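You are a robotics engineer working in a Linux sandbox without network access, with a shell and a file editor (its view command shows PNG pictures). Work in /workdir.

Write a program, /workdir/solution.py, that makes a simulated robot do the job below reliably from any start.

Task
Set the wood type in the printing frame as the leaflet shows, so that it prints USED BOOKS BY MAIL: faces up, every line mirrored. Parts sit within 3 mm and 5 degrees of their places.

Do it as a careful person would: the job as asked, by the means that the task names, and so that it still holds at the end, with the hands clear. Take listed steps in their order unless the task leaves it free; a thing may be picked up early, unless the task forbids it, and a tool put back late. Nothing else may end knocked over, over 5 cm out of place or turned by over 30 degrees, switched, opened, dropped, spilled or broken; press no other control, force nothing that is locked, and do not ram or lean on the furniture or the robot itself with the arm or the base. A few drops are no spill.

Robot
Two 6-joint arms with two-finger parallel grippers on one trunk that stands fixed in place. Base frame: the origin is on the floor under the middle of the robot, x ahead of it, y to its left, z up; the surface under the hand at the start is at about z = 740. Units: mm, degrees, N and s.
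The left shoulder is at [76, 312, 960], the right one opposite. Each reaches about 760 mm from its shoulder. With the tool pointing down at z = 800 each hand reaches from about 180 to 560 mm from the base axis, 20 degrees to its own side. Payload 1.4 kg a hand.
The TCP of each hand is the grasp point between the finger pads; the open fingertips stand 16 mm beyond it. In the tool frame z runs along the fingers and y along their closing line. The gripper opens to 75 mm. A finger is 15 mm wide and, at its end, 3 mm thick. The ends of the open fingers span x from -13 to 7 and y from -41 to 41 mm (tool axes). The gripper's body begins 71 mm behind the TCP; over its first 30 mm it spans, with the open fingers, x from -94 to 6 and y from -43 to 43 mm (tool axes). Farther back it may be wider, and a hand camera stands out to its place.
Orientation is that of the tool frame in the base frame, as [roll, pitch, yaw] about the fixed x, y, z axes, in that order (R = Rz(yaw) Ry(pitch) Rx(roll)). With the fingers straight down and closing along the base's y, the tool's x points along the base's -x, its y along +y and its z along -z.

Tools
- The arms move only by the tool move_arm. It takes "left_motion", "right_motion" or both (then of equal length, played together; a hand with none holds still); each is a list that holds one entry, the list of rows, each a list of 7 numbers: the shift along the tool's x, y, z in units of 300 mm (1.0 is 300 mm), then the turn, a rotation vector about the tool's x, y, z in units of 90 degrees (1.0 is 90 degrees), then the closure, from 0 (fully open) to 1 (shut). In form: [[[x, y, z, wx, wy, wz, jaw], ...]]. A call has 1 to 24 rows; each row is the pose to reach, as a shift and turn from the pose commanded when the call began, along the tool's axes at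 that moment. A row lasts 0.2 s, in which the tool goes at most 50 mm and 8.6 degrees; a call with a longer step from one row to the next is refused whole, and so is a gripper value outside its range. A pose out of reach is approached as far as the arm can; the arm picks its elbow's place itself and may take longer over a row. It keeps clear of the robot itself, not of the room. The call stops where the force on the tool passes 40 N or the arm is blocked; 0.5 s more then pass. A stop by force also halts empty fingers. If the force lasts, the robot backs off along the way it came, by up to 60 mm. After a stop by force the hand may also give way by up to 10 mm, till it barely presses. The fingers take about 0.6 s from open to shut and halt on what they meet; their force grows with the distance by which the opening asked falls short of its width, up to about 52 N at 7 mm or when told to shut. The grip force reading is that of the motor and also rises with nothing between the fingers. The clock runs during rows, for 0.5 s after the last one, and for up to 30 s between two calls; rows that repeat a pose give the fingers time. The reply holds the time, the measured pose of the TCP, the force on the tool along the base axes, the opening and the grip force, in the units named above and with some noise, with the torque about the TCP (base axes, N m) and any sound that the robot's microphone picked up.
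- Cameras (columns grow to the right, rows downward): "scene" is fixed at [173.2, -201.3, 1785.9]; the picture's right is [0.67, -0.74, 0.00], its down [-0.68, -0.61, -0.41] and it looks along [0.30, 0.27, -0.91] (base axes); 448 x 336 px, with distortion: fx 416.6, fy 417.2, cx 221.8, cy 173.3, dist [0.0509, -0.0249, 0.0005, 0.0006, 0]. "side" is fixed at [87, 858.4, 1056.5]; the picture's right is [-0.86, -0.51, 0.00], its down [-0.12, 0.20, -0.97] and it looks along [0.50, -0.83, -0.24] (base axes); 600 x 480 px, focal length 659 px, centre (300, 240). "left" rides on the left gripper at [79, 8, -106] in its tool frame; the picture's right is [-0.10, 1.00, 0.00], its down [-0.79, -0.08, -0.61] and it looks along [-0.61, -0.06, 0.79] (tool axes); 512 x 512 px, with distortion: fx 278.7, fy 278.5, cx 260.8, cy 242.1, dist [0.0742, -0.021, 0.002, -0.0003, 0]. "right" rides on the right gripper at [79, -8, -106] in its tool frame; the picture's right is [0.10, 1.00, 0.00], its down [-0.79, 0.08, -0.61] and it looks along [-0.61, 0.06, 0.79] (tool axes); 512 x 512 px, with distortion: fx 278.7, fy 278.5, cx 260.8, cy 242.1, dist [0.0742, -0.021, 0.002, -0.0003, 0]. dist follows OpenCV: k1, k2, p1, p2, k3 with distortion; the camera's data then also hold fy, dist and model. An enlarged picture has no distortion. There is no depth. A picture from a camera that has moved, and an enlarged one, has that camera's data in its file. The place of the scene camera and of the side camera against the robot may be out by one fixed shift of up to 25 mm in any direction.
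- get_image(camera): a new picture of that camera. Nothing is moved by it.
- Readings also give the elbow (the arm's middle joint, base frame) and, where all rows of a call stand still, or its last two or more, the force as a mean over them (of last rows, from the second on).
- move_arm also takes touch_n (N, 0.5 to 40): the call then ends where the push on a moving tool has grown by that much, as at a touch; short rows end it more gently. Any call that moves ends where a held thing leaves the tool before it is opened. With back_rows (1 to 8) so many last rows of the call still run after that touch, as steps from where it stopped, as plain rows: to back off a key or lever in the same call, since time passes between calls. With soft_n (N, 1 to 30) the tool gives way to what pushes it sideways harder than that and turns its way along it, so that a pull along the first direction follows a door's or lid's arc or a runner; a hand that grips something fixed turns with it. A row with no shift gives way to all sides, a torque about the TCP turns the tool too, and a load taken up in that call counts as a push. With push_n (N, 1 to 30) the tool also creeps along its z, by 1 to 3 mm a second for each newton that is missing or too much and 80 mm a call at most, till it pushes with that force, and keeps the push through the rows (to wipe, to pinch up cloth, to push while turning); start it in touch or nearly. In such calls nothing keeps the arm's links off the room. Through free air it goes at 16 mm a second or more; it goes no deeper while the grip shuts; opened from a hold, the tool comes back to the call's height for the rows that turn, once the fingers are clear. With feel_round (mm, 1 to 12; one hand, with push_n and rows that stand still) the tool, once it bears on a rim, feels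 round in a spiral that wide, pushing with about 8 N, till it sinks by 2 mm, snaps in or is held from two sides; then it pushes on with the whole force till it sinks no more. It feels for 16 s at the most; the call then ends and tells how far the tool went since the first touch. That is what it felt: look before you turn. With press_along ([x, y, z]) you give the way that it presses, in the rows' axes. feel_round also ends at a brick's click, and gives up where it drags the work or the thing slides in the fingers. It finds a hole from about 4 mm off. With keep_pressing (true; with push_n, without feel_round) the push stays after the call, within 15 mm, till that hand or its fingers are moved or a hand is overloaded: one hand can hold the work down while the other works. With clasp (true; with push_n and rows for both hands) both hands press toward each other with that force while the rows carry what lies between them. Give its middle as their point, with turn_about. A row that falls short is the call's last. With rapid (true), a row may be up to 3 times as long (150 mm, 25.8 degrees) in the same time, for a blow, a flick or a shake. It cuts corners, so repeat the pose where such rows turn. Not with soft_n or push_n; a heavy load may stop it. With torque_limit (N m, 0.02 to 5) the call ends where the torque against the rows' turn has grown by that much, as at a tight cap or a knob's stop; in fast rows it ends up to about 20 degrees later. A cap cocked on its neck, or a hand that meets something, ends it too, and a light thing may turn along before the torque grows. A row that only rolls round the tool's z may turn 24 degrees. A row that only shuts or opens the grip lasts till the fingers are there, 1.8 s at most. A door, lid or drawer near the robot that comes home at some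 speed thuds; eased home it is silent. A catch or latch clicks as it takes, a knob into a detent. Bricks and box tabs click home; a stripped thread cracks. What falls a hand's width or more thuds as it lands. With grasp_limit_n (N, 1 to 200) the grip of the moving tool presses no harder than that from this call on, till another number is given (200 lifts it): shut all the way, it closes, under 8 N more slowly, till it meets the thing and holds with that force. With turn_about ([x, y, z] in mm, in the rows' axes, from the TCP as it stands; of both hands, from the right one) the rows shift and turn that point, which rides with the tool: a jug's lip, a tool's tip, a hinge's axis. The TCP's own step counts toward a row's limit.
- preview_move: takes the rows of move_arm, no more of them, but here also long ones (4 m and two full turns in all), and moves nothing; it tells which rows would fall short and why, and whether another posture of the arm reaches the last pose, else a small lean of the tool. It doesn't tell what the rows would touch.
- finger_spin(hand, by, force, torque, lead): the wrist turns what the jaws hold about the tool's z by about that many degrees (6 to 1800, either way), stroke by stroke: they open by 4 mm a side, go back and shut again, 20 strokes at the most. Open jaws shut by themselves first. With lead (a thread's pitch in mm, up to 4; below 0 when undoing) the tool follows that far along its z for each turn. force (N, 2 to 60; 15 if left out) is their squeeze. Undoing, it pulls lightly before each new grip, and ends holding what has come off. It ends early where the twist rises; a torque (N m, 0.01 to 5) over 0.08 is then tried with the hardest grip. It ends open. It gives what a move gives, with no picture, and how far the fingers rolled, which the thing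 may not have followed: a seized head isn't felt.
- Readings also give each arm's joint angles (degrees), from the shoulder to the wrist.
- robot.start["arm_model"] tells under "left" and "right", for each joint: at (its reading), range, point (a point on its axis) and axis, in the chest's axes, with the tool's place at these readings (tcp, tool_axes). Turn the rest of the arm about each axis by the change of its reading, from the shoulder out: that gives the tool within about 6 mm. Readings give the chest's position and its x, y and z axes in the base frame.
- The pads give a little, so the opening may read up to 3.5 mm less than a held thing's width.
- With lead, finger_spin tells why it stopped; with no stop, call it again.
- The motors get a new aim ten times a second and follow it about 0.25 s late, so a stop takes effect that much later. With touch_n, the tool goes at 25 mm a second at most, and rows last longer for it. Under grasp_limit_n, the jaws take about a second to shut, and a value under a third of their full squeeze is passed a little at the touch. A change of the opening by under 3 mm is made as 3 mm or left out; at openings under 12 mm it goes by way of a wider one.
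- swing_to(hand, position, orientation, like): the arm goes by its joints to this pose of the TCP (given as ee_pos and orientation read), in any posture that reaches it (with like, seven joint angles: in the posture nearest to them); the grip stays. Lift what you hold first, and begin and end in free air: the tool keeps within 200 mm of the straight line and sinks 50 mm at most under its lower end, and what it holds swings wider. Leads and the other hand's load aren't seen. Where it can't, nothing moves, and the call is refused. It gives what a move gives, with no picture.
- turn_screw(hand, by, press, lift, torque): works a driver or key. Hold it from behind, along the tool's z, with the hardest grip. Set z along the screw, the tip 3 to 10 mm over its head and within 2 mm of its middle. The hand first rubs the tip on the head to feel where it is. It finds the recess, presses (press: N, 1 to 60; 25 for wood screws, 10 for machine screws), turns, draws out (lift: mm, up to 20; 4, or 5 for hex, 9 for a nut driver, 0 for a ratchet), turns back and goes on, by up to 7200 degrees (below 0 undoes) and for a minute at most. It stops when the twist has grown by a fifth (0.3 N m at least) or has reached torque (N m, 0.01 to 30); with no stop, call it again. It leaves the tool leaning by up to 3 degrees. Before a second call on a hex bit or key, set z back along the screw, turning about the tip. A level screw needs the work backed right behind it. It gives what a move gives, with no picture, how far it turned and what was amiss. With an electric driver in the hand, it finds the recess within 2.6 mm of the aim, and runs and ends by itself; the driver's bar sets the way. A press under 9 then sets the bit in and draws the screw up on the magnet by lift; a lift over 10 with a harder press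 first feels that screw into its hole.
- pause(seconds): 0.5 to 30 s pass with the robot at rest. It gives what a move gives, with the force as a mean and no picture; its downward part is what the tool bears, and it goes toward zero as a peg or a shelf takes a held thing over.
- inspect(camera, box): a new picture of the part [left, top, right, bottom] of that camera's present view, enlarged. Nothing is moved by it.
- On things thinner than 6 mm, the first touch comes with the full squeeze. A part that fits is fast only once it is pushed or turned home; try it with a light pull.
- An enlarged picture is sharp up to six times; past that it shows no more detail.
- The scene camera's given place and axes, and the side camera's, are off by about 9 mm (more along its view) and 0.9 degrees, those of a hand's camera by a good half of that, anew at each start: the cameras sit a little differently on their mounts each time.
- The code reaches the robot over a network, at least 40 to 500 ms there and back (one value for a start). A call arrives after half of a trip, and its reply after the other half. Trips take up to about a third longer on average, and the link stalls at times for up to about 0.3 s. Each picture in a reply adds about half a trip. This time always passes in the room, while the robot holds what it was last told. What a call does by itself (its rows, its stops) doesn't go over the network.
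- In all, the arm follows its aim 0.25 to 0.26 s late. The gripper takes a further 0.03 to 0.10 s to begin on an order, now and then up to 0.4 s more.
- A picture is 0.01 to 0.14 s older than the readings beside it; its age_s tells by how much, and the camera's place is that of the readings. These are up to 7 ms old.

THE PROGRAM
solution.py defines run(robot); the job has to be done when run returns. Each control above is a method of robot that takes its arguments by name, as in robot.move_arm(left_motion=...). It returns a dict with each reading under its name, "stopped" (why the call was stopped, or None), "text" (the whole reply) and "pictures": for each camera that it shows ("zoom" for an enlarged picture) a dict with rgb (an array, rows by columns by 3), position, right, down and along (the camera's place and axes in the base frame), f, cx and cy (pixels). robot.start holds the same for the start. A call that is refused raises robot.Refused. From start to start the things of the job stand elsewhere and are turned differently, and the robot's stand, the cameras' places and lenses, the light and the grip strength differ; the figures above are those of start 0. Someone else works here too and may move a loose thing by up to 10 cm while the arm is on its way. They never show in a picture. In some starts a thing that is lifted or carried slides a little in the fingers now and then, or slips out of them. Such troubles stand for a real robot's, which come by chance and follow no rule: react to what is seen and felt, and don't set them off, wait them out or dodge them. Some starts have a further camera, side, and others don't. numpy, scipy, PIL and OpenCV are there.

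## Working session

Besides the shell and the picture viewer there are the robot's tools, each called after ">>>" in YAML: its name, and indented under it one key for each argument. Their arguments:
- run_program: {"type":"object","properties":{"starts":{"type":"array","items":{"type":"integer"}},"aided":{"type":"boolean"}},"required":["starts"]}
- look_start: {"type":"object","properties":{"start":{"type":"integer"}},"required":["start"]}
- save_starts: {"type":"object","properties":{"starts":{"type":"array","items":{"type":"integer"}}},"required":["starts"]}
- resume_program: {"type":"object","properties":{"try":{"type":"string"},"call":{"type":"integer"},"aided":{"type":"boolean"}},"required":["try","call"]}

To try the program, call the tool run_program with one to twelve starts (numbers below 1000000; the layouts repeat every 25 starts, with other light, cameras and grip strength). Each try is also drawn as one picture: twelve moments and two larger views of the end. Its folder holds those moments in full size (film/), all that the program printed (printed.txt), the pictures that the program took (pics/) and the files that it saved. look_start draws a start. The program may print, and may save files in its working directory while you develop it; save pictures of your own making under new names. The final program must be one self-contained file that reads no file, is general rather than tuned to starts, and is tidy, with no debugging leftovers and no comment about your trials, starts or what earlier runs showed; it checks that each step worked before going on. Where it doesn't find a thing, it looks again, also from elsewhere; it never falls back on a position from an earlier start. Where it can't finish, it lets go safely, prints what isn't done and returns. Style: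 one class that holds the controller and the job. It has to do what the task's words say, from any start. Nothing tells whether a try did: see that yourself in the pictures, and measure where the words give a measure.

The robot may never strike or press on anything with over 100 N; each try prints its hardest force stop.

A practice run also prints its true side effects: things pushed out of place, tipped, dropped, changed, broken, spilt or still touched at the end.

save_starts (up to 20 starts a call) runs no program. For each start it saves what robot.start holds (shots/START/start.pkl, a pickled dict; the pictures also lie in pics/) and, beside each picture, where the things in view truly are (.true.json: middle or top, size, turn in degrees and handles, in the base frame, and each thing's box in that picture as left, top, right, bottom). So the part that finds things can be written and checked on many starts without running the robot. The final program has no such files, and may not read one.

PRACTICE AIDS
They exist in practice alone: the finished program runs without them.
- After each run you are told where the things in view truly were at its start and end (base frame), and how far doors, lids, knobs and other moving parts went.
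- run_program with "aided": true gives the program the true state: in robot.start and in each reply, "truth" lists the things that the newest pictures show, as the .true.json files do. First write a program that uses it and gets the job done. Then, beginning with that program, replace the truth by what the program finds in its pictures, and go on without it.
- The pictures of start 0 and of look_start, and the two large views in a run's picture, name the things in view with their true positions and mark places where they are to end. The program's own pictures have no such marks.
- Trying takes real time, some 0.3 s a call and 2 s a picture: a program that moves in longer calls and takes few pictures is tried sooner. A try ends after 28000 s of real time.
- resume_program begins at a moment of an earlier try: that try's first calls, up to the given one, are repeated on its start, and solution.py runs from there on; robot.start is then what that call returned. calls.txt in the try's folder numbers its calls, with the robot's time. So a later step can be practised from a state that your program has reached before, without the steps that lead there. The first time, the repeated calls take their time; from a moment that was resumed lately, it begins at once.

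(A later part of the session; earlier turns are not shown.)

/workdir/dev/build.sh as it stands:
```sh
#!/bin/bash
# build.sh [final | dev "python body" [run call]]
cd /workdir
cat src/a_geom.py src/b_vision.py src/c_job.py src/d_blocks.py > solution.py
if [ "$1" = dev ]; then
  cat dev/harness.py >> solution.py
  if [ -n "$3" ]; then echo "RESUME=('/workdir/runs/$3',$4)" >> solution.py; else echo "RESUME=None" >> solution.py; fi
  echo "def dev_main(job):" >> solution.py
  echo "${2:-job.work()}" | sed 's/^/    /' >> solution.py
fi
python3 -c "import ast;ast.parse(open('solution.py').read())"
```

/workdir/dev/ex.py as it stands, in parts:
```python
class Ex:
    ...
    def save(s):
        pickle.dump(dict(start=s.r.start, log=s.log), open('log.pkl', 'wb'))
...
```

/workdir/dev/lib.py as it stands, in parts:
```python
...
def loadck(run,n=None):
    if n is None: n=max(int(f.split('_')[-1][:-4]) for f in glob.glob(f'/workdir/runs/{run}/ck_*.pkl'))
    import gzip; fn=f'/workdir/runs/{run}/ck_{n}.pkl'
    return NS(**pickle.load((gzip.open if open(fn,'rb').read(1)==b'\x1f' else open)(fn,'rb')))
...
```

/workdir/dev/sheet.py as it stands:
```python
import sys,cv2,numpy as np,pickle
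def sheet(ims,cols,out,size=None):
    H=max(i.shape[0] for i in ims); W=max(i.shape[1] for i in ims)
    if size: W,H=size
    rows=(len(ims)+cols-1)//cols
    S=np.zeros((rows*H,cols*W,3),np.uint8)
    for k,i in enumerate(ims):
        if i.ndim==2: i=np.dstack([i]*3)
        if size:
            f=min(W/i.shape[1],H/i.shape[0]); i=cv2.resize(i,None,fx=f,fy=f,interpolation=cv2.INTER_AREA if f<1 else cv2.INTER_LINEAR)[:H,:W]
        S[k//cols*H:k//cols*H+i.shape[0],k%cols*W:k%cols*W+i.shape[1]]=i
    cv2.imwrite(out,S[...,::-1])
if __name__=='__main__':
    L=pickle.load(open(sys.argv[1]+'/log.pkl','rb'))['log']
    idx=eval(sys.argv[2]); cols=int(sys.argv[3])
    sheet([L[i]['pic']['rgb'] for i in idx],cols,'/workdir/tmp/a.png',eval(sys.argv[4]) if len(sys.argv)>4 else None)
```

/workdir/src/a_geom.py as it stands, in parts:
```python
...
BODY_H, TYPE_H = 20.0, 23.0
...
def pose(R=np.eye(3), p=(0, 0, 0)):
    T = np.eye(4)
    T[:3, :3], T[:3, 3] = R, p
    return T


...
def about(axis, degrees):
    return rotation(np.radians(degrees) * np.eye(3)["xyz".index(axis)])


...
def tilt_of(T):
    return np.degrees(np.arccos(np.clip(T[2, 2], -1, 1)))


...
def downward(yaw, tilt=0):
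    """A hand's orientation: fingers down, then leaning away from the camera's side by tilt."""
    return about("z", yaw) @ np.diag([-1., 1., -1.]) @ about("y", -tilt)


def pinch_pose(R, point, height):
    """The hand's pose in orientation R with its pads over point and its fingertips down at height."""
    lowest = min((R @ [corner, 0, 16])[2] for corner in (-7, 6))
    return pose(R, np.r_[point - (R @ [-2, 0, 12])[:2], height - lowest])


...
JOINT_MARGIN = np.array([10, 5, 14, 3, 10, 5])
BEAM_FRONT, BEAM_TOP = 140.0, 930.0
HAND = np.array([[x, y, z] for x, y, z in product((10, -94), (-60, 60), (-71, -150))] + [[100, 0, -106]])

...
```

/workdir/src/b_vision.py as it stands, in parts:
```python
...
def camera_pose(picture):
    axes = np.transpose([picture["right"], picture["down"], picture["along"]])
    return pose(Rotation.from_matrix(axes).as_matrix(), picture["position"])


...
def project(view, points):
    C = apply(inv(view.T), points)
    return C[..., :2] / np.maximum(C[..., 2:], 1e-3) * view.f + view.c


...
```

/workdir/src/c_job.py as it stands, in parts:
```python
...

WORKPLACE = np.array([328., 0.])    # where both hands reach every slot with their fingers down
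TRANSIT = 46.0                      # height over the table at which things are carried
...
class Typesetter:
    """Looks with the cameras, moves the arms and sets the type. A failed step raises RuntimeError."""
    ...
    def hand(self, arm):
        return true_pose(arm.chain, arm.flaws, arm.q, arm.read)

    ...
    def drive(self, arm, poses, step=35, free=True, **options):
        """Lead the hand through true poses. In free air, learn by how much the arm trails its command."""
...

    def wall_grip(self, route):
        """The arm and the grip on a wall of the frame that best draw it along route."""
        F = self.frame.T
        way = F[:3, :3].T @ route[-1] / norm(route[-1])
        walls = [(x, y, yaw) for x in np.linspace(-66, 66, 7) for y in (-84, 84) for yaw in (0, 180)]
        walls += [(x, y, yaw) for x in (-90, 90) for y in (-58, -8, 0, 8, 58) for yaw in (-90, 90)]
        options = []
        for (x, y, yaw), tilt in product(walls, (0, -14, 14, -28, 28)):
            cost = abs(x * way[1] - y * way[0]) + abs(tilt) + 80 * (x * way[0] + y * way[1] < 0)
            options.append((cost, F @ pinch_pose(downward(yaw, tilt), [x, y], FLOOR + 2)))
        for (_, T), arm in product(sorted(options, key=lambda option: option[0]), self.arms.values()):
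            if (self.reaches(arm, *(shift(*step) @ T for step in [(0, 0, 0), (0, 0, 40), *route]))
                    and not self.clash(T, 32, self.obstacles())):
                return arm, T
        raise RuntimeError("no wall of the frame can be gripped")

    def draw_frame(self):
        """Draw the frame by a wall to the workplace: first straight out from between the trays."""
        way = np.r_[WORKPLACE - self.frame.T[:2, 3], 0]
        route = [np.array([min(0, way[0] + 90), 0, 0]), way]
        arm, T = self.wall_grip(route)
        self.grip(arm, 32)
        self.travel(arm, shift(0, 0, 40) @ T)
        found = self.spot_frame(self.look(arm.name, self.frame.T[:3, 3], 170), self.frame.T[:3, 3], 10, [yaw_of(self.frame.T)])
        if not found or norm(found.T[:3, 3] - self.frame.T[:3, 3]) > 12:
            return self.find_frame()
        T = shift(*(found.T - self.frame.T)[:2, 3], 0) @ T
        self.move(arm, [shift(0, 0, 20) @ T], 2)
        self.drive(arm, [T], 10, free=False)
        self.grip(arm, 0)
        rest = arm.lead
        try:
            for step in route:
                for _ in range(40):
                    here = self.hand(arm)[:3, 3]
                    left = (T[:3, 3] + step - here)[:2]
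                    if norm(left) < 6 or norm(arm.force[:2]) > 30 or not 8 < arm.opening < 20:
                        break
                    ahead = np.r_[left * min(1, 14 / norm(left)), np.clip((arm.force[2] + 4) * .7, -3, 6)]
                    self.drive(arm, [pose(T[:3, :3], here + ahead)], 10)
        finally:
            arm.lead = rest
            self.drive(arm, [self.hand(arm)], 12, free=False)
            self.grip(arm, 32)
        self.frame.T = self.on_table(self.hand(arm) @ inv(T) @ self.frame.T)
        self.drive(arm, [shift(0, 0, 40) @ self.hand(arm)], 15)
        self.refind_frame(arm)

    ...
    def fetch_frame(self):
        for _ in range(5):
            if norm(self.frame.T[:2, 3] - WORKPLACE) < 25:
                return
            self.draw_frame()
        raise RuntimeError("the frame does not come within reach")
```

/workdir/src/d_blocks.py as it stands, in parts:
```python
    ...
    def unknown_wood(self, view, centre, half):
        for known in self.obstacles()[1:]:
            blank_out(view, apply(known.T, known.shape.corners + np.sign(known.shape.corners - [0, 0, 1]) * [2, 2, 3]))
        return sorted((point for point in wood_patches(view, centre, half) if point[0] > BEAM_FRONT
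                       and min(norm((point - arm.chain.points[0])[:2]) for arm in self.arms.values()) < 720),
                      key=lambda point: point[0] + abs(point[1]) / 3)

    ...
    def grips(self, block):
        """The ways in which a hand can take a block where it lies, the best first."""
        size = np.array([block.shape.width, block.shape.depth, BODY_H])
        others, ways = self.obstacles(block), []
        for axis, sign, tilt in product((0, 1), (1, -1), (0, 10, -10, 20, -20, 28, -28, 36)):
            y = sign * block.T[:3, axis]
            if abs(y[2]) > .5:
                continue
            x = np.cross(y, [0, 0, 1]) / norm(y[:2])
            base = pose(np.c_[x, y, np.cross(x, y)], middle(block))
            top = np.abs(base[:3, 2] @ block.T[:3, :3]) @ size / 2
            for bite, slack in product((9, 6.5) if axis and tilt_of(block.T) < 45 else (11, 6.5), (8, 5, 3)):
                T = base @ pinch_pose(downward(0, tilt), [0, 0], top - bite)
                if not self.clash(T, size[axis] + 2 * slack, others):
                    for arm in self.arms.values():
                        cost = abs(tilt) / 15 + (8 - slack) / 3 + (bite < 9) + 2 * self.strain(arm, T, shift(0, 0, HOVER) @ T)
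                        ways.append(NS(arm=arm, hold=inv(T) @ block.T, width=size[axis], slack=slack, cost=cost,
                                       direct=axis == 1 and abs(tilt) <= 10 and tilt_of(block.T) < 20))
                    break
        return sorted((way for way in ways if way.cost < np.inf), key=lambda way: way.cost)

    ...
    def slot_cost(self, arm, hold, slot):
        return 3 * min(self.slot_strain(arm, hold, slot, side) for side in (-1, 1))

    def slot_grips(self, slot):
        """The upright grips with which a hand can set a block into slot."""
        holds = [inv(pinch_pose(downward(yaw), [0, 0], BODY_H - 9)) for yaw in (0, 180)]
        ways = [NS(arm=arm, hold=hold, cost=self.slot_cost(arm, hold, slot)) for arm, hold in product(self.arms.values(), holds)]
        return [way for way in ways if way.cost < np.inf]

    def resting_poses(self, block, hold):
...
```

View /workdir/tmp/show.png

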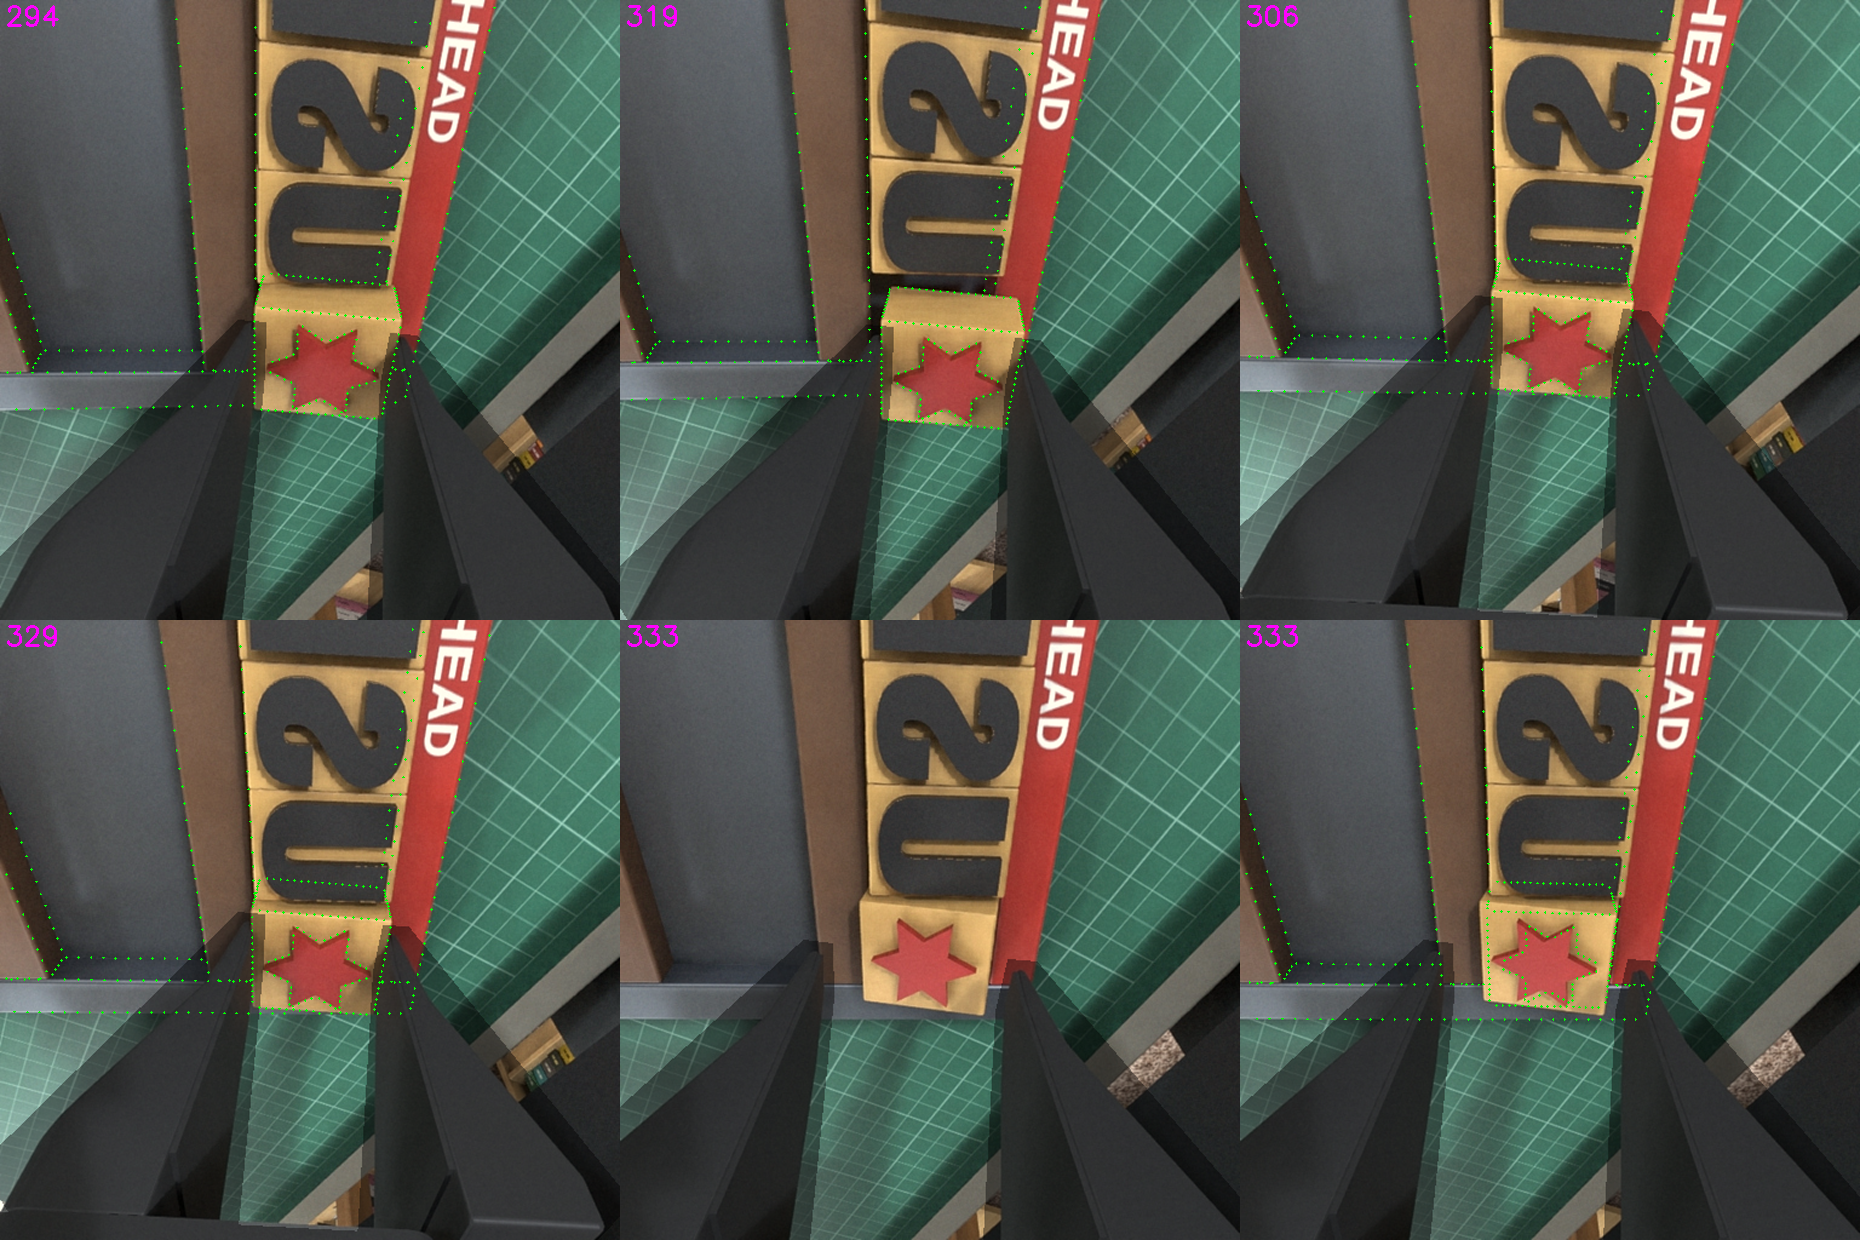

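```bash
cd /workdir && ls runs/018_start1/film/ && ls shots/*/pics | grep -c side && python3 - <<'E'
from PIL import Image
import glob,os
fs=[f for f in sorted(glob.glob('shots/*/pics/*side.png'))]
print(fs)
ims=[Image.open(f).convert('RGB') for f in fs[:4]]
W=Image.new('RGB',(1200,960))
for i,im in enumerate(ims): W.paste(im,((i%2)*600,(i//2)*480))
W.save('tmp/show.png')
E
```

```text
00_229s.png
01_254s.png
02_268s.png
03_298s.png
04_336s.png
05_355s.png
06_400s.png
07_422s.png
08_471s.png
09_524s.png
10_555s.png
11_589s.png
36
['shots/0/pics/000_side.png', 'shots/1/pics/000_side.png', 'shots/10/pics/000_side.png', 'shots/11/pics/000_side.png', 'shots/2/pics/000_side.png', 'shots/3/pics/000_side.png', 'shots/4/pics/000_side.png', 'shots/5/pics/000_side.png', 'shots/6/pics/000_side.png', 'shots/7/pics/000_side.png', 'shots/8/pics/000_side.png', 'shots/9/pics/000_side.png']
```

View /workdir/tmp/show.png

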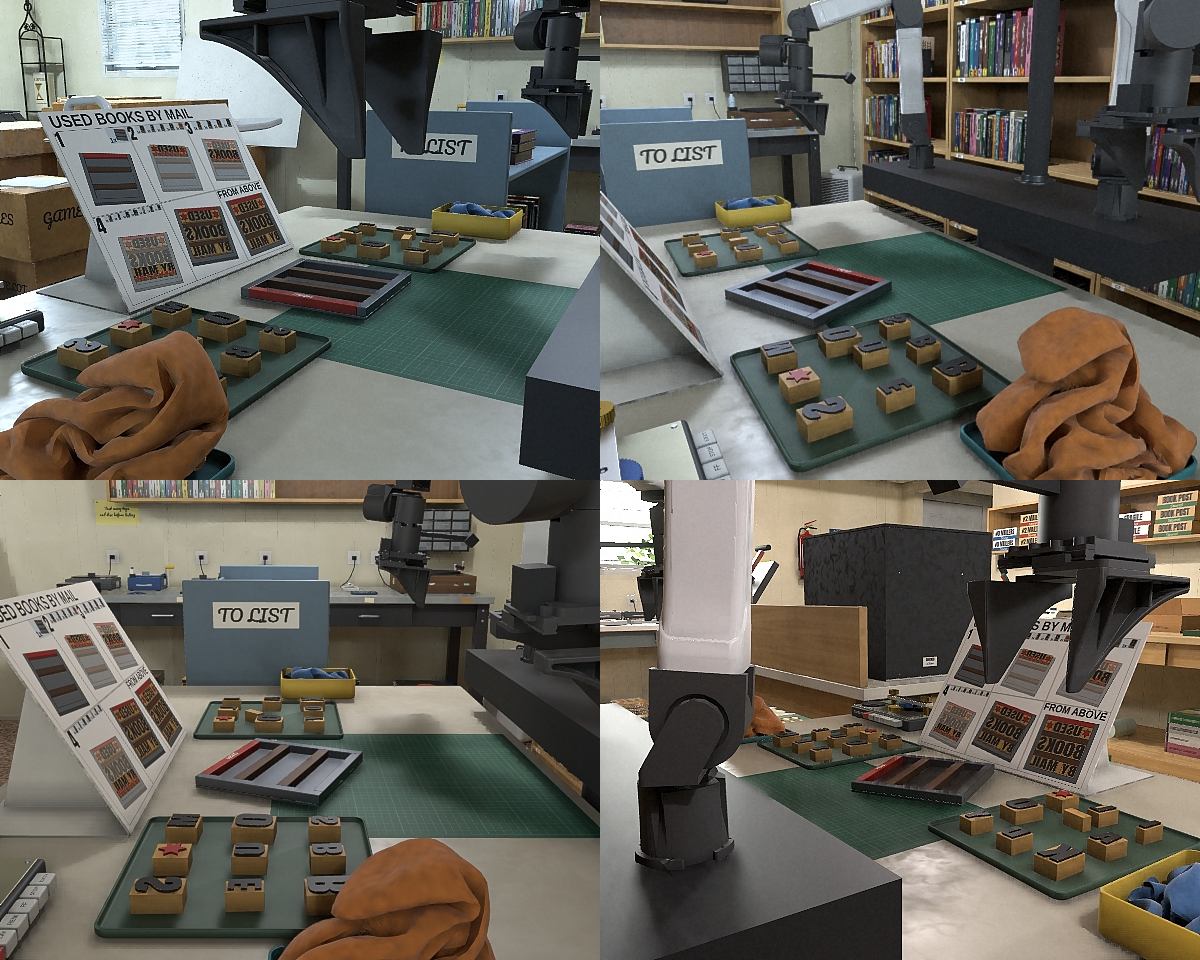

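View /workdir/runs/018_start1/film.png

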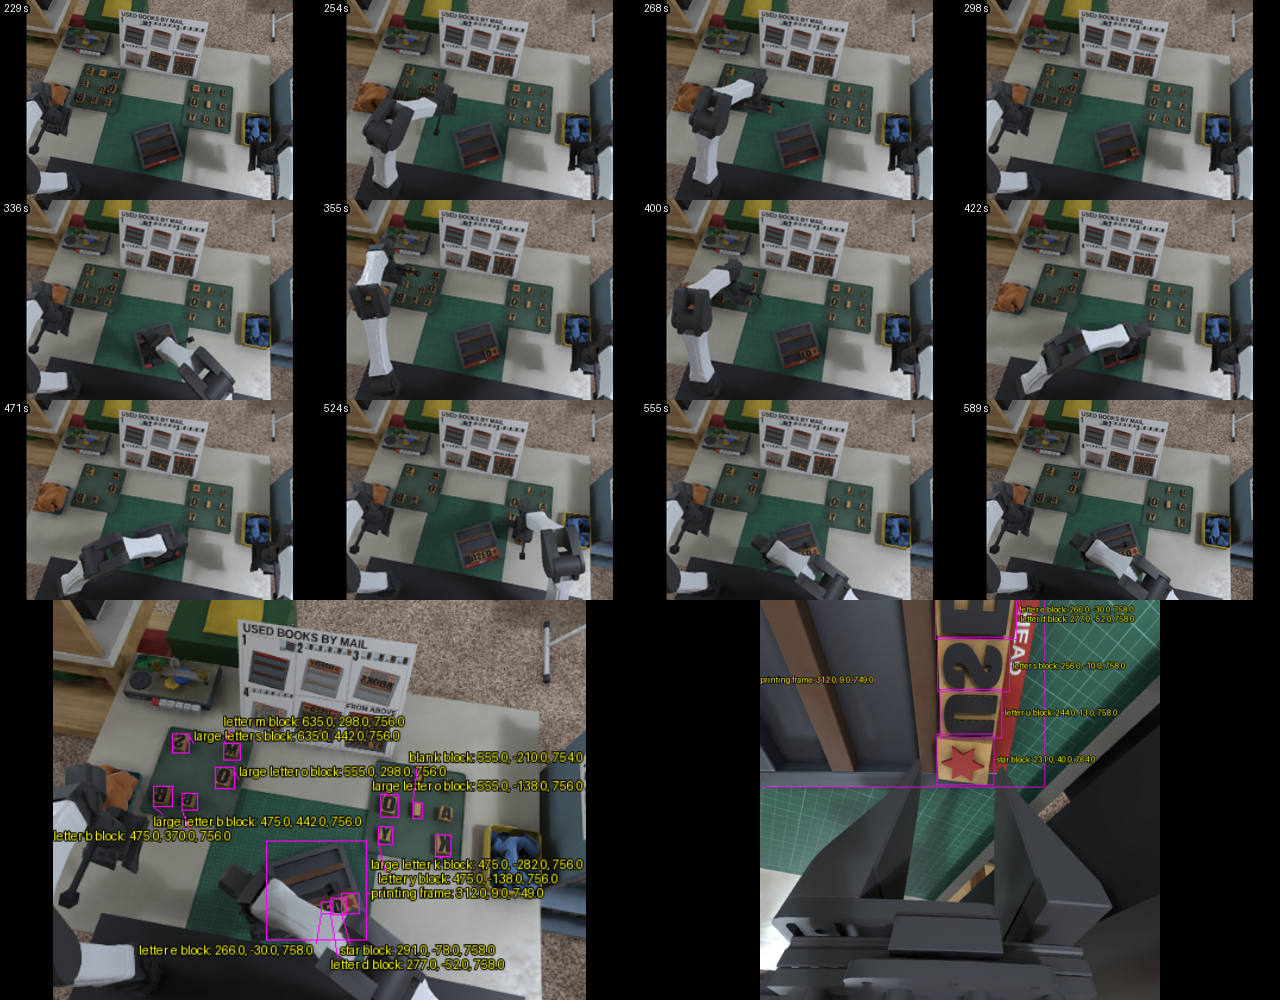

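```bash
cd /workdir && cat > dev/t15.py <<'E'
exec(open('/workdir/dev/lib.py').read())
def cam(s,n='side'):
    p=pickle.load(open(f'shots/{s}/start.pkl','rb'))['pictures'][n]; return NS(T=camera_pose(p),f=p['f'],c=np.array([p['cx'],p['cy']]))
obs=[(0,1,0,(525,378)),(0,1,1,(520,466)),(10,-1,0,(468,171)),(10,-1,1,(466,208)),(11,-1,0,(303,397)),(1,-1,0,(263,163)),(1,-1,1,(262,189)),(1,1,0,(543,254)),(1,1,1,(533,297))]
cams={s:cam(s) for s in (0,1,10,11)}
def res(x): return np.concatenate([(project(cams[s],np.array([x[0],sg*x[1],x[2+b]]))-uv)*norm(cams[s].T[:3,3]-[x[0],sg*x[1],x[2]])/cams[s].f for s,sg,b,uv in obs])
r=least_squares(res,[130,450,880,820]); print(r.x,r.fun)
for s in range(12):
    st=pickle.load(open(f'shots/{s}/start.pkl','rb')); print(s,st['chest position'],np.array(st['arm_model']['left']['point'])[[0,1]].ravel())
E
python3 dev/t15.py
python3 - <<'E'
from PIL import Image
ims=[Image.open(f'/workdir/shots/{s}/pics/000_side.png').convert('RGB') for s in (2,3,4,5,6,7,8,9)]
W=Image.new('RGB',(1800,960))
for i,im in enumerate(ims[:6]): W.paste(im,((i%3)*600,(i//3)*480))
W.save('/workdir/tmp/show.png')
E
```

```text
[154.89 440.06 863.15 790.93] [ 11.12   4.89   8.1   12.09   4.01  11.55   3.29   6.55  -6.63  12.03 -23.72 -10.93 -19.24  -9.58 -10.07 -16.83  -4.81  -7.63]
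0 [-0.0, 0.2, 959.9] [ 60.  300.  -40.9  76.  312.    0. ]
1 [-0.0, -0.1, 959.8] [ 60.  300.  -40.9  74.6 313.7   0. ]
2 [0.1, 0.1, 960.2] [ 60.  300.  -40.9  77.  310.6   0. ]
3 [0.0, -0.1, 960.0] [ 60.  300.  -40.9  79.  293.8   0. ]
4 [-0.1, 0.1, 960.0] [ 60.  300.  -40.9  77.  310.5   0. ]
5 [0.0, -0.0, 960.0] [ 60.  300.  -40.9  76.7 311.1   0. ]
6 [0.0, 0.1, 959.8] [ 60.  300.  -40.9  75.9 312.1   0. ]
7 [-0.0, -0.0, 959.9] [ 60.  300.  -40.9  76.7 311.    0. ]
8 [-0.1, 0.0, 960.0] [ 60.  300.  -40.9  76.8 310.8   0. ]
9 [0.1, 0.1, 959.9] [ 60.  300.  -40.9  76.1 311.9   0. ]
10 [-0.1, 0.1, 960.1] [ 60.  300.  -40.9  76.9 310.8   0. ]
11 [-0.1, -0.1, 960.1] [ 60.  300.  -40.9  76.  312.    0. ]
```

View /workdir/tmp/show.png

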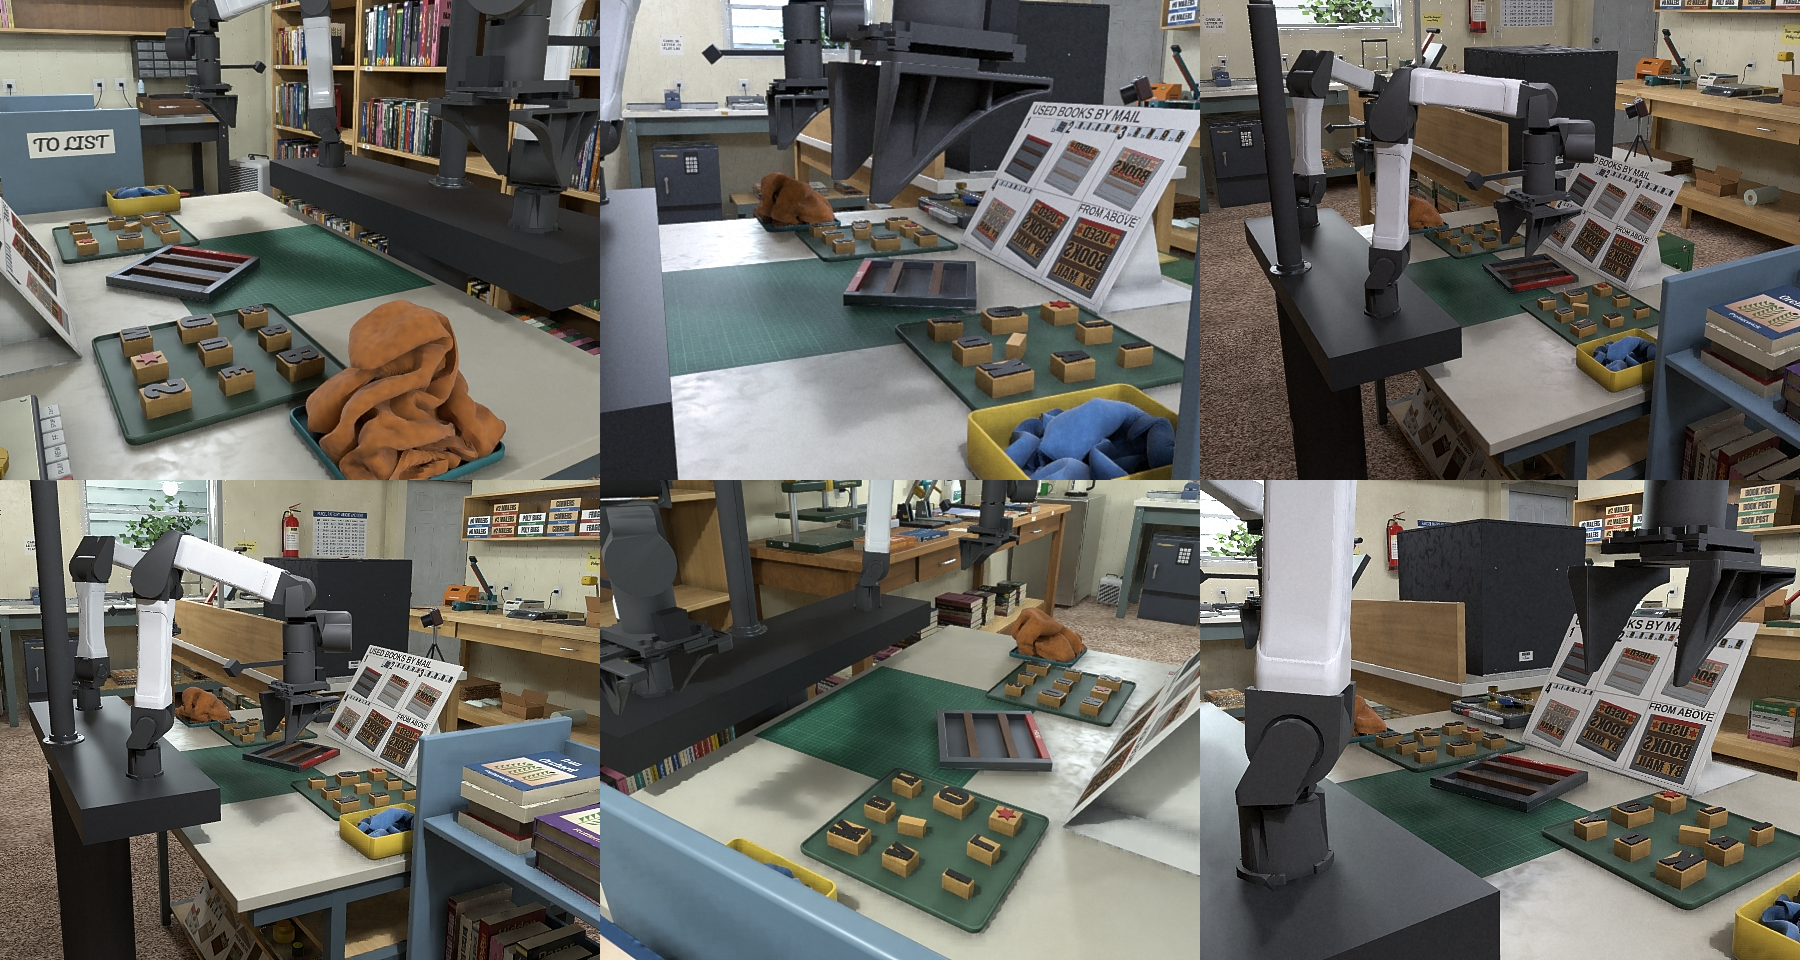

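```bash
cd /workdir && python3 - <<'E'
p='src/a_geom.py'; s=open(p).read()
s=s.replace("BEAM_FRONT, BEAM_TOP = 140.0, 930.0","BEAM_FRONT, BEAM_TOP = 182.0, 895.0")
s=s.replace("HAND = np.array([[x, y, z] for x, y, z in product((10, -94), (-60, 60), (-71, -150))] + [[100, 0, -106]])",
"HAND = np.array([*product((10, -94), (-48, 48), (-71, -150)), *product((98,), (-20, 20), (-90, -125))])")
open(p,'w').write(s)
E
cat > dev/job.py <<'E'
exec(open('/workdir/dev/lib.py').read())
exec(open('/workdir/src/c_job.py').read()+open('/workdir/src/d_blocks.py').read())
def mkjob(s=0):
    return Typesetter(NS(start=pickle.load(open(f'/workdir/shots/{s}/start.pkl','rb'))))
def ckjob(run,n=None):
    j=mkjob(); vars(j).update(vars(loadck(run,n))); return j
E
cat > dev/t16.py <<'E'
exec(open('/workdir/dev/job.py').read())
import json
for s in range(12):
    t=json.load(open(f'shots/{s}/pics/000_scene.true.json')); t=t if isinstance(t,list) else t.get('things',t)
    fr=[o for o in t if 'frame' in o['name']][0]; ys=sorted({round(o['middle'][1]) for o in t if 'block' in o['name'] and round(o['middle'][0]) in (475,635)})
    print(s,fr['middle'],[v for k,v in fr.items() if 'turn' in k],ys)
job=mkjob()
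slots=[job.slots[k] for k in (0,2,5,6,8,10,11,14,17)]
holds=[(abs(t)/10,inv(pinch_pose(downward(yaw,t),[0,0],BODY_H-9))) for yaw in (0,180) for t in (0,10,-10,20,-20)]
for yaw in (0,30,60,90,120,150):
  print('yaw',yaw)
  for x in (300,325,350,375,400):
    row=[]
    for y in (0,50,100):
        job.frame.T=pose(about('z',yaw),[x,y,740])
        c=[min(h[0]+job.slot_cost(a,h[1],s) for a in job.arms.values() for h in holds) for s in slots]
        row.append(f'{max(c):.1f}/{np.mean(c):.1f}')
    print('  ',x,row)
E
time python3 dev/t16.py
```

```text
Traceback (most recent call last):
  File "/workdir/dev/t16.py", line 5, in <module>
    fr=[o for o in t if 'frame' in o['name']][0]; ys=sorted({round(o['middle'][1]) for o in t if 'block' in o['name'] and round(o['middle'][0]) in (475,635)})
                                                                                                                                ~^^^^^^^^^^
KeyError: 'middle'

real	0m0.669s
user	0m0.687s
sys	0m0.097s
```

```bash
cd /workdir && head -c 500 shots/0/pics/000_scene.true.json; sed -i "s/if 'block' in o\['name'\] and/if 'block' in o['name'] and 'middle' in o and/" dev/t16.py; time python3 dev/t16.py
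```

```text
{"time_s": 0.0, "things": [{"name": "printing frame", "centre": [530.0, 22.0, 749.0], "size": [194.0, 182.0, 19.0], "yaw": 3.0, "tilt": 0, "foot_top_z": [740.0, 759.0], "box": [200, 147, 301, 242]}, {"name": "star block", "centre": [635.0, 320.0, 756.0], "size": [32.0, 36.0, 23.0], "yaw": -89.0, "tilt": 0, "foot_top_z": [744.0, 767.0], "box": [188, 94, 205, 111]}, {"name": "letter u block", "centre": [555.0, 320.0, 756.0], "size": [28.0, 36.0, 23.0], "yaw": -91.0, "tilt": 0, "foot_top_z": [744.0Traceback (most recent call last):
  File "/workdir/dev/t16.py", line 6, in <module>
    print(s,fr['middle'],[v for k,v in fr.items() if 'turn' in k],ys)
            ~~^^^^^^^^^^
KeyError: 'middle'

real	0m0.433s
user	0m0.579s
sys	0m0.040s
```

```bash
cd /workdir && sed -i "s/'middle'/'centre'/g; s/if 'turn' in k/if 'yaw' in k/" dev/t16.py; time python3 dev/t16.py
```

```text
0 [530.0, 22.0, 749.0] [3.0] [-332, -260, -188, 248, 320, 392]
1 [520.0, 99.0, 749.0] [114.0] [-282, -210, -138, 298, 370, 442]
2 [501.0, -35.0, 749.0] [131.0] [-382, -310, -238, 198, 270, 342]
3 [518.0, 66.0, 749.0] [64.0] [-282, -210, -138]
4 [544.0, -45.0, 749.0] [174.0] [-382, -310, -238, 198, 270, 342]
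5 [525.0, 8.0, 749.0] [-152.0] [198, 270, 342]
6 [515.0, 26.0, 749.0] [-59.0] [-332, -260, -188, 248, 320, 392]
7 [521.0, 1.0, 749.0] [-75.0] [198, 270, 342]
8 [501.0, -14.0, 749.0] [71.0] [-382, -310, -238, 198, 270, 342]
9 [566.0, 0.0, 749.0] [-12.0] [-332, -260, -188, 248, 320, 392]
10 [525.0, -19.0, 749.0] [-112.0] [-382, -310, -238, 198, 270, 342]
11 [550.0, 23.0, 749.0] [31.0] [248, 320, 392]
yaw 0
   300 ['inf/inf', 'inf/inf', 'inf/inf']
   325 ['2.0/0.7', '2.0/0.7', '2.0/0.7']
   350 ['1.0/0.2', '1.0/0.2', '1.0/0.2']
   375 ['0.0/0.0', '0.0/0.0', '0.0/0.0']
   400 ['1.0/0.1', '1.0/0.1', '0.1/0.0']
yaw 30
   300 ['inf/inf', 'inf/inf', 'inf/inf']
   325 ['inf/inf', 'inf/inf', 'inf/inf']
   350 ['1.0/0.1', '1.0/0.1', '1.0/0.1']
   375 ['1.0/0.1', '0.0/0.0', '0.0/0.0']
   400 ['1.0/0.1', '0.9/0.1', '0.0/0.0']
yaw 60
   300 ['inf/inf', 'inf/inf', 'inf/inf']
   325 ['1.0/0.1', '1.0/0.1', '1.0/0.1']
   350 ['0.0/0.0', '0.0/0.0', '0.0/0.0']
   375 ['0.0/0.0', '0.0/0.0', '0.0/0.0']
   400 ['0.0/0.0', '0.0/0.0', '0.0/0.0']
yaw 90
   300 ['0.0/0.0', '0.0/0.0', '0.3/0.0']
   325 ['0.0/0.0', '0.0/0.0', '0.0/0.0']
   350 ['0.0/0.0', '0.0/0.0', '0.0/0.0']
   375 ['0.0/0.0', '0.0/0.0', '0.0/0.0']
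   400 ['0.6/0.1', '0.0/0.0', '0.0/0.0']
yaw 120
   300 ['inf/inf', 'inf/inf', 'inf/inf']
   325 ['1.0/0.1', '1.0/0.1', '1.0/0.1']
   350 ['0.0/0.0', '0.0/0.0', '0.0/0.0']
   375 ['0.0/0.0', '0.0/0.0', '0.0/0.0']
   400 ['0.0/0.0', '1.0/0.1', '0.4/0.0']
yaw 150
   300 ['inf/inf', 'inf/inf', 'inf/inf']
   325 ['inf/inf', 'inf/inf', 'inf/inf']
   350 ['1.0/0.1', '1.0/0.1', '1.0/0.1']
   375 ['1.0/0.1', '0.1/0.0', '0.0/0.0']
   400 ['1.2/0.1', '1.0/0.2', '0.0/0.0']
real	0m25.489s
user	0m25.323s
sys	0m0.073s
```

```bash
cd /workdir && python3 - <<'E'
p='src/c_job.py'; s=open(p).read()
s=s.replace("WORKPLACE = np.array([328., 0.])    # where both hands reach every slot with their fingers down","WORK_X, WORK_Y = 372.0, 60.0        # how far ahead, and at most aside, the frame's slots are all in reach")
s=s.replace("""    def wall_grip(self, route):
        \"\"\"The arm and the grip on a wall of the frame that best draw it along route.\"\"\"
        F = self.frame.T
        way = F[:3, :3].T @ route[-1] / norm(route[-1])
""","""    def way_to_work(self):
        x, y = self.frame.T[:2, 3]
        return np.array([WORK_X - x, np.clip(y, -WORK_Y, WORK_Y) - y, 0])

    def wall_grip(self, route):
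        \"\"\"The arm and the grip on a wall of the frame that best draw it along route.\"\"\"
        F = self.frame.T
        way = F[:3, :3].T @ route / norm(route)
""")
s=s.replace("(0, 0, 40), *route]","(0, 0, 40), route]")
s=s.replace("""        \"\"\"Draw the frame by a wall to the workplace: first straight out from between the trays.\"\"\"
        way = np.r_[WORKPLACE - self.frame.T[:2, 3], 0]
        route = [np.array([min(0, way[0] + 90), 0, 0]), way]
""","""        \"\"\"Draw the frame by a wall to where it can be filled.\"\"\"
        route = self.way_to_work()
""")
s=s.replace("""            for step in route:
                for _ in range(40):
                    here = self.hand(arm)[:3, 3]
                    left = (T[:3, 3] + step - here)[:2]
                    if norm(left) < 6 or norm(arm.force[:2]) > 30 or not 8 < arm.opening < 20:
                        break
                    ahead = np.r_[left * min(1, 14 / norm(left)), np.clip((arm.force[2] + 4) * .7, -3, 6)]
                    self.drive(arm, [pose(T[:3, :3], here + ahead)], 10)
""","""            for _ in range(50):
                here = self.hand(arm)[:3, 3]
                left = (T[:3, 3] + route - here)[:2]
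                if norm(left) < 4 or norm(arm.force[:2]) > 30 or not 8 < arm.opening < 20:
                    break
                ahead = np.r_[left * min(1, 14 / norm(left)), np.clip((arm.force[2] + 4) * .7, -3, 6)]
                self.drive(arm, [pose(T[:3, :3], here + ahead)], 10)
""")
s=s.replace("if norm(self.frame.T[:2, 3] - WORKPLACE) < 25:","if norm(self.way_to_work()) < 18:")
open(p,'w').write(s)
p='src/d_blocks.py'; s=open(p).read()
s=s.replace("""        \"\"\"The upright grips with which a hand can set a block into slot.\"\"\"
        holds = [inv(pinch_pose(downward(yaw), [0, 0], BODY_H - 9)) for yaw in (0, 180)]
        ways = [NS(arm=arm, hold=hold, cost=self.slot_cost(arm, hold, slot)) for arm, hold in product(self.arms.values(), holds)]
        return [way for way in ways if way.cost < np.inf]
""","""        \"\"\"The best grips with which a hand can set a block into slot.\"\"\"
        ways = []
        for arm, yaw, tilt in product(self.arms.values(), (0, 180), (0, 10, -10, 20, -20)):
            hold = inv(pinch_pose(downward(yaw, tilt), [0, 0], BODY_H - 9))
            ways.append(NS(arm=arm, hold=hold, cost=abs(tilt) / 8 + self.slot_cost(arm, hold, slot)))
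        return sorted((way for way in ways if way.cost < np.inf), key=lambda way: way.cost)[:6]
""")
s=s.replace("direct=axis == 1 and abs(tilt) <= 10 and tilt_of(block.T) < 20","direct=axis == 1 and abs(tilt) <= 20 and tilt_of(block.T) < 20")
s=s.replace("cost = abs(tilt) / 15 + (8","cost = abs(tilt) / 8 + (8")
s=s.replace("point[0] > BEAM_FRONT\n","point[0] > BEAM_FRONT - 30\n")
open(p,'w').write(s)
E
dev/build.sh dev
```

```text
(no output)
```

>>> run_program:
  starts: [0,1]

```text
start 0: the program ran to its end; ended at 2673 s after 1683 calls; force stops 0; side effects: none; picture: runs/019_start0/film.png
truly, at the start (base frame, mm): printing frame middle [530.0, 22.0, 749.0], turned 3.0 degrees; star block middle [635.0, 320.0, 756.0], turned -89.0 degrees; letter u block middle [555.0, 320.0, 756.0], turned -91.0 degrees; letter s block middle [475.0, 248.0, 756.0], turned -90.0 degrees; letter e block middle [555.0, 392.0, 756.0], turned -88.0 degrees; letter d block middle [475.0, -260.0, 756.0], turned -89.0 degrees; star block middle [635.0, -188.0, 756.0], turned -89.0 degrees; large letter b block middle [475.0, 392.0, 756.0], turned -87.0 degrees; large letter o block middle [555.0, -188.0, 756.0], turned -94.0 degrees; large letter o block middle [555.0, 248.0, 756.0], turned -95.0 degrees; large letter k block middle [475.0, -332.0, 756.0], turned -86.0 degrees; large letter s block middle [635.0, 392.0, 756.0], turned -89.0 degrees; letter b block middle [475.0, 320.0, 756.0], turned -87.0 degrees; letter y block middle [475.0, -188.0, 756.0], turned -92.0 degrees; blank block middle [528.0, -275.0, 754.0], turned 12.0 degrees; letter m block middle [635.0, 248.0, 756.0], turned -93.0 degrees
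truly, at the end (base frame, mm): printing frame middle [371.0, 21.0, 749.0], turned 3.0 degrees; star block middle [301.0, 77.0, 758.0], turned 3.0 degrees; letter u block middle [403.0, 81.0, 758.0], turned 3.0 degrees; letter s block middle [377.0, 80.0, 758.0], turned 3.0 degrees; letter e block middle [355.0, 79.0, 758.0], turned 3.0 degrees; letter d block middle [331.0, 78.0, 758.0], turned 3.0 degrees; star block middle [433.0, 82.0, 758.0], turned 3.0 degrees; large letter b block middle [437.0, 24.0, 758.0], turned 3.0 degrees; large letter o block middle [402.0, 22.0, 758.0], turned 3.0 degrees; large letter o block middle [368.0, 21.0, 758.0], turned 3.0 degrees; large letter k block middle [334.0, 19.0, 758.0], turned 3.0 degrees; large letter s block middle [303.0, 17.0, 758.0], turned 3.0 degrees; letter b block middle [228.0, -50.0, 752.0], turned -91.0 degrees; letter y block middle [418.0, -36.0, 758.0], turned 2.0 degrees; blank block middle [396.0, -37.0, 756.0], turned -177.0 degrees; letter m block middle [372.0, -38.0, 758.0], turned 3.0 degrees
Taking stock again: something is under the right hand.
Taking stock again: something is under the right hand.
Taking stock again: the frame is no longer where it stood.
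Taking stock again: the frame is no longer where it stood.
Taking stock again: the frame is no longer where it stood.
Taking stock again: the M block cannot be brought over its slot.
Taking stock again: the M block cannot be brought over its slot.
Taking stock again: the frame is no longer where it stood.
Taking stock again: the frame is no longer where it stood.
Taking stock again: the blank block cannot be gripped.
Taking stock again: the blank block cannot be gripped.
Taking stock again: the frame is no longer where it stood.
Taking stock again: the frame is no longer where it stood.
Taking stock again: the blank block cannot be gripped.
Taking stock again: the blank block is no longer where it lay.
Taking stock again: the blank block is not to be seen.
Taking stock again: the blank block cannot be gripped.
Taking stock again: the frame is no longer where it stood.
Taking stock again: the blank block is not to be seen.
Taking stock again: something is under the right hand.
Taking stock again: the frame is no longer where it stood.
Taking stock again: something is under the right hand.
Taking stock again: the blank block cannot be gripped.
Taking stock again: the blank block cannot be gripped.
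Taking stock again: the blank block cannot be gripped.
Not set: blank, B
set 16 real 1818 s; calls 1683 ; mishaps 66

start 1: the program ran to its end; ended at 2453 s after 1322 calls; force stops 0; side effects: none; picture: runs/019_start1/film.png
truly, at the start (base frame, mm): printing frame middle [520.0, 99.0, 749.0], turned 114.0 degrees; star block middle [635.0, 370.0, 756.0], turned -89.0 degrees; letter u block middle [536.0, 348.0, 756.0], turned 88.0 degrees; letter s block middle [475.0, 298.0, 756.0], turned -90.0 degrees; letter e block middle [555.0, 442.0, 756.0], turned -88.0 degrees; letter d block middle [475.0, -210.0, 756.0], turned -88.0 degrees; star block middle [635.0, -138.0, 756.0], turned -89.0 degrees; large letter b block middle [475.0, 442.0, 756.0], turned -87.0 degrees; large letter o block middle [555.0, -138.0, 756.0], turned -94.0 degrees; large letter o block middle [555.0, 298.0, 756.0], turned -95.0 degrees; large letter k block middle [475.0, -282.0, 756.0], turned -86.0 degrees; large letter s block middle [635.0, 442.0, 756.0], turned -89.0 degrees; letter b block middle [475.0, 370.0, 756.0], turned -87.0 degrees; letter y block middle [475.0, -138.0, 756.0], turned -92.0 degrees; blank block middle [555.0, -210.0, 754.0], turned -89.0 degrees; letter m block middle [635.0, 298.0, 756.0], turned -93.0 degrees
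truly, at the end (base frame, mm): printing frame middle [365.0, 57.0, 749.0], turned 114.0 degrees; star block middle [339.0, -27.0, 758.0], turned 114.0 degrees; letter u block middle [298.0, 66.0, 758.0], turned 114.0 degrees; letter s block middle [308.0, 42.0, 758.0], turned 114.0 degrees; letter e block middle [317.0, 22.0, 758.0], turned 114.0 degrees; letter d block middle [327.0, 0.0, 758.0], turned 114.0 degrees; star block middle [285.0, 93.0, 758.0], turned 114.0 degrees; large letter b block middle [338.0, 117.0, 758.0], turned 114.0 degrees; large letter o block middle [352.0, 86.0, 758.0], turned 114.0 degrees; large letter o block middle [366.0, 54.0, 758.0], turned 114.0 degrees; large letter k block middle [380.0, 23.0, 758.0], turned 114.0 degrees; large letter s block middle [393.0, -5.0, 758.0], turned 114.0 degrees; letter b block middle [475.0, 370.0, 756.0], turned -87.0 degrees; letter y block middle [475.0, -138.0, 756.0], turned -92.0 degrees; blank block middle [555.0, -210.0, 754.0], turned -89.0 degrees; letter m block middle [635.0, 298.0, 756.0], turned -93.0 degrees
Taking stock again: the frame is no longer where it stood.
Taking stock again: the frame is no longer where it stood.
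Taking stock again: the frame is no longer where it stood.
Taking stock again: the frame is no longer where it stood.
Taking stock again: the frame is no longer where it stood.
Taking stock again: the frame is no longer where it stood.
Taking stock again: the frame is no longer where it stood.
Taking stock again: the frame is no longer where it stood.
Taking stock again: the frame is no longer where it stood.
Taking stock again: the frame is no longer where it stood.
Taking stock again: the right arm stopped: stopped in row 6 (right hand): the held thing left the tool; the commanded pose is now the measured one.
Taking stock again: the frame is no longer where it stood.
Taking stock again: the frame is no longer where it stood.
Taking stock again: the frame is no longer where it stood.
Taking stock again: the frame is no longer where it stood.
Taking stock again: the frame is no longer where it stood.
Taking stock again: the frame is no longer where it stood.
Taking stock again: the frame is no longer where it stood.
Taking stock again: the frame is no longer where it stood.
Taking stock again: the frame is no longer where it stood.
Taking stock again: the frame is no longer where it stood.
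Taking stock again: the frame is no longer where it stood.
Taking stock again: the frame is no longer where it stood.
Taking stock again: the frame is no longer where it stood.
Taking stock again: the frame is no longer where it stood.
Not set: L, I, A, M, blank, Y, B
set 11 real 1598 s; calls 1322 ; mishaps 104
```

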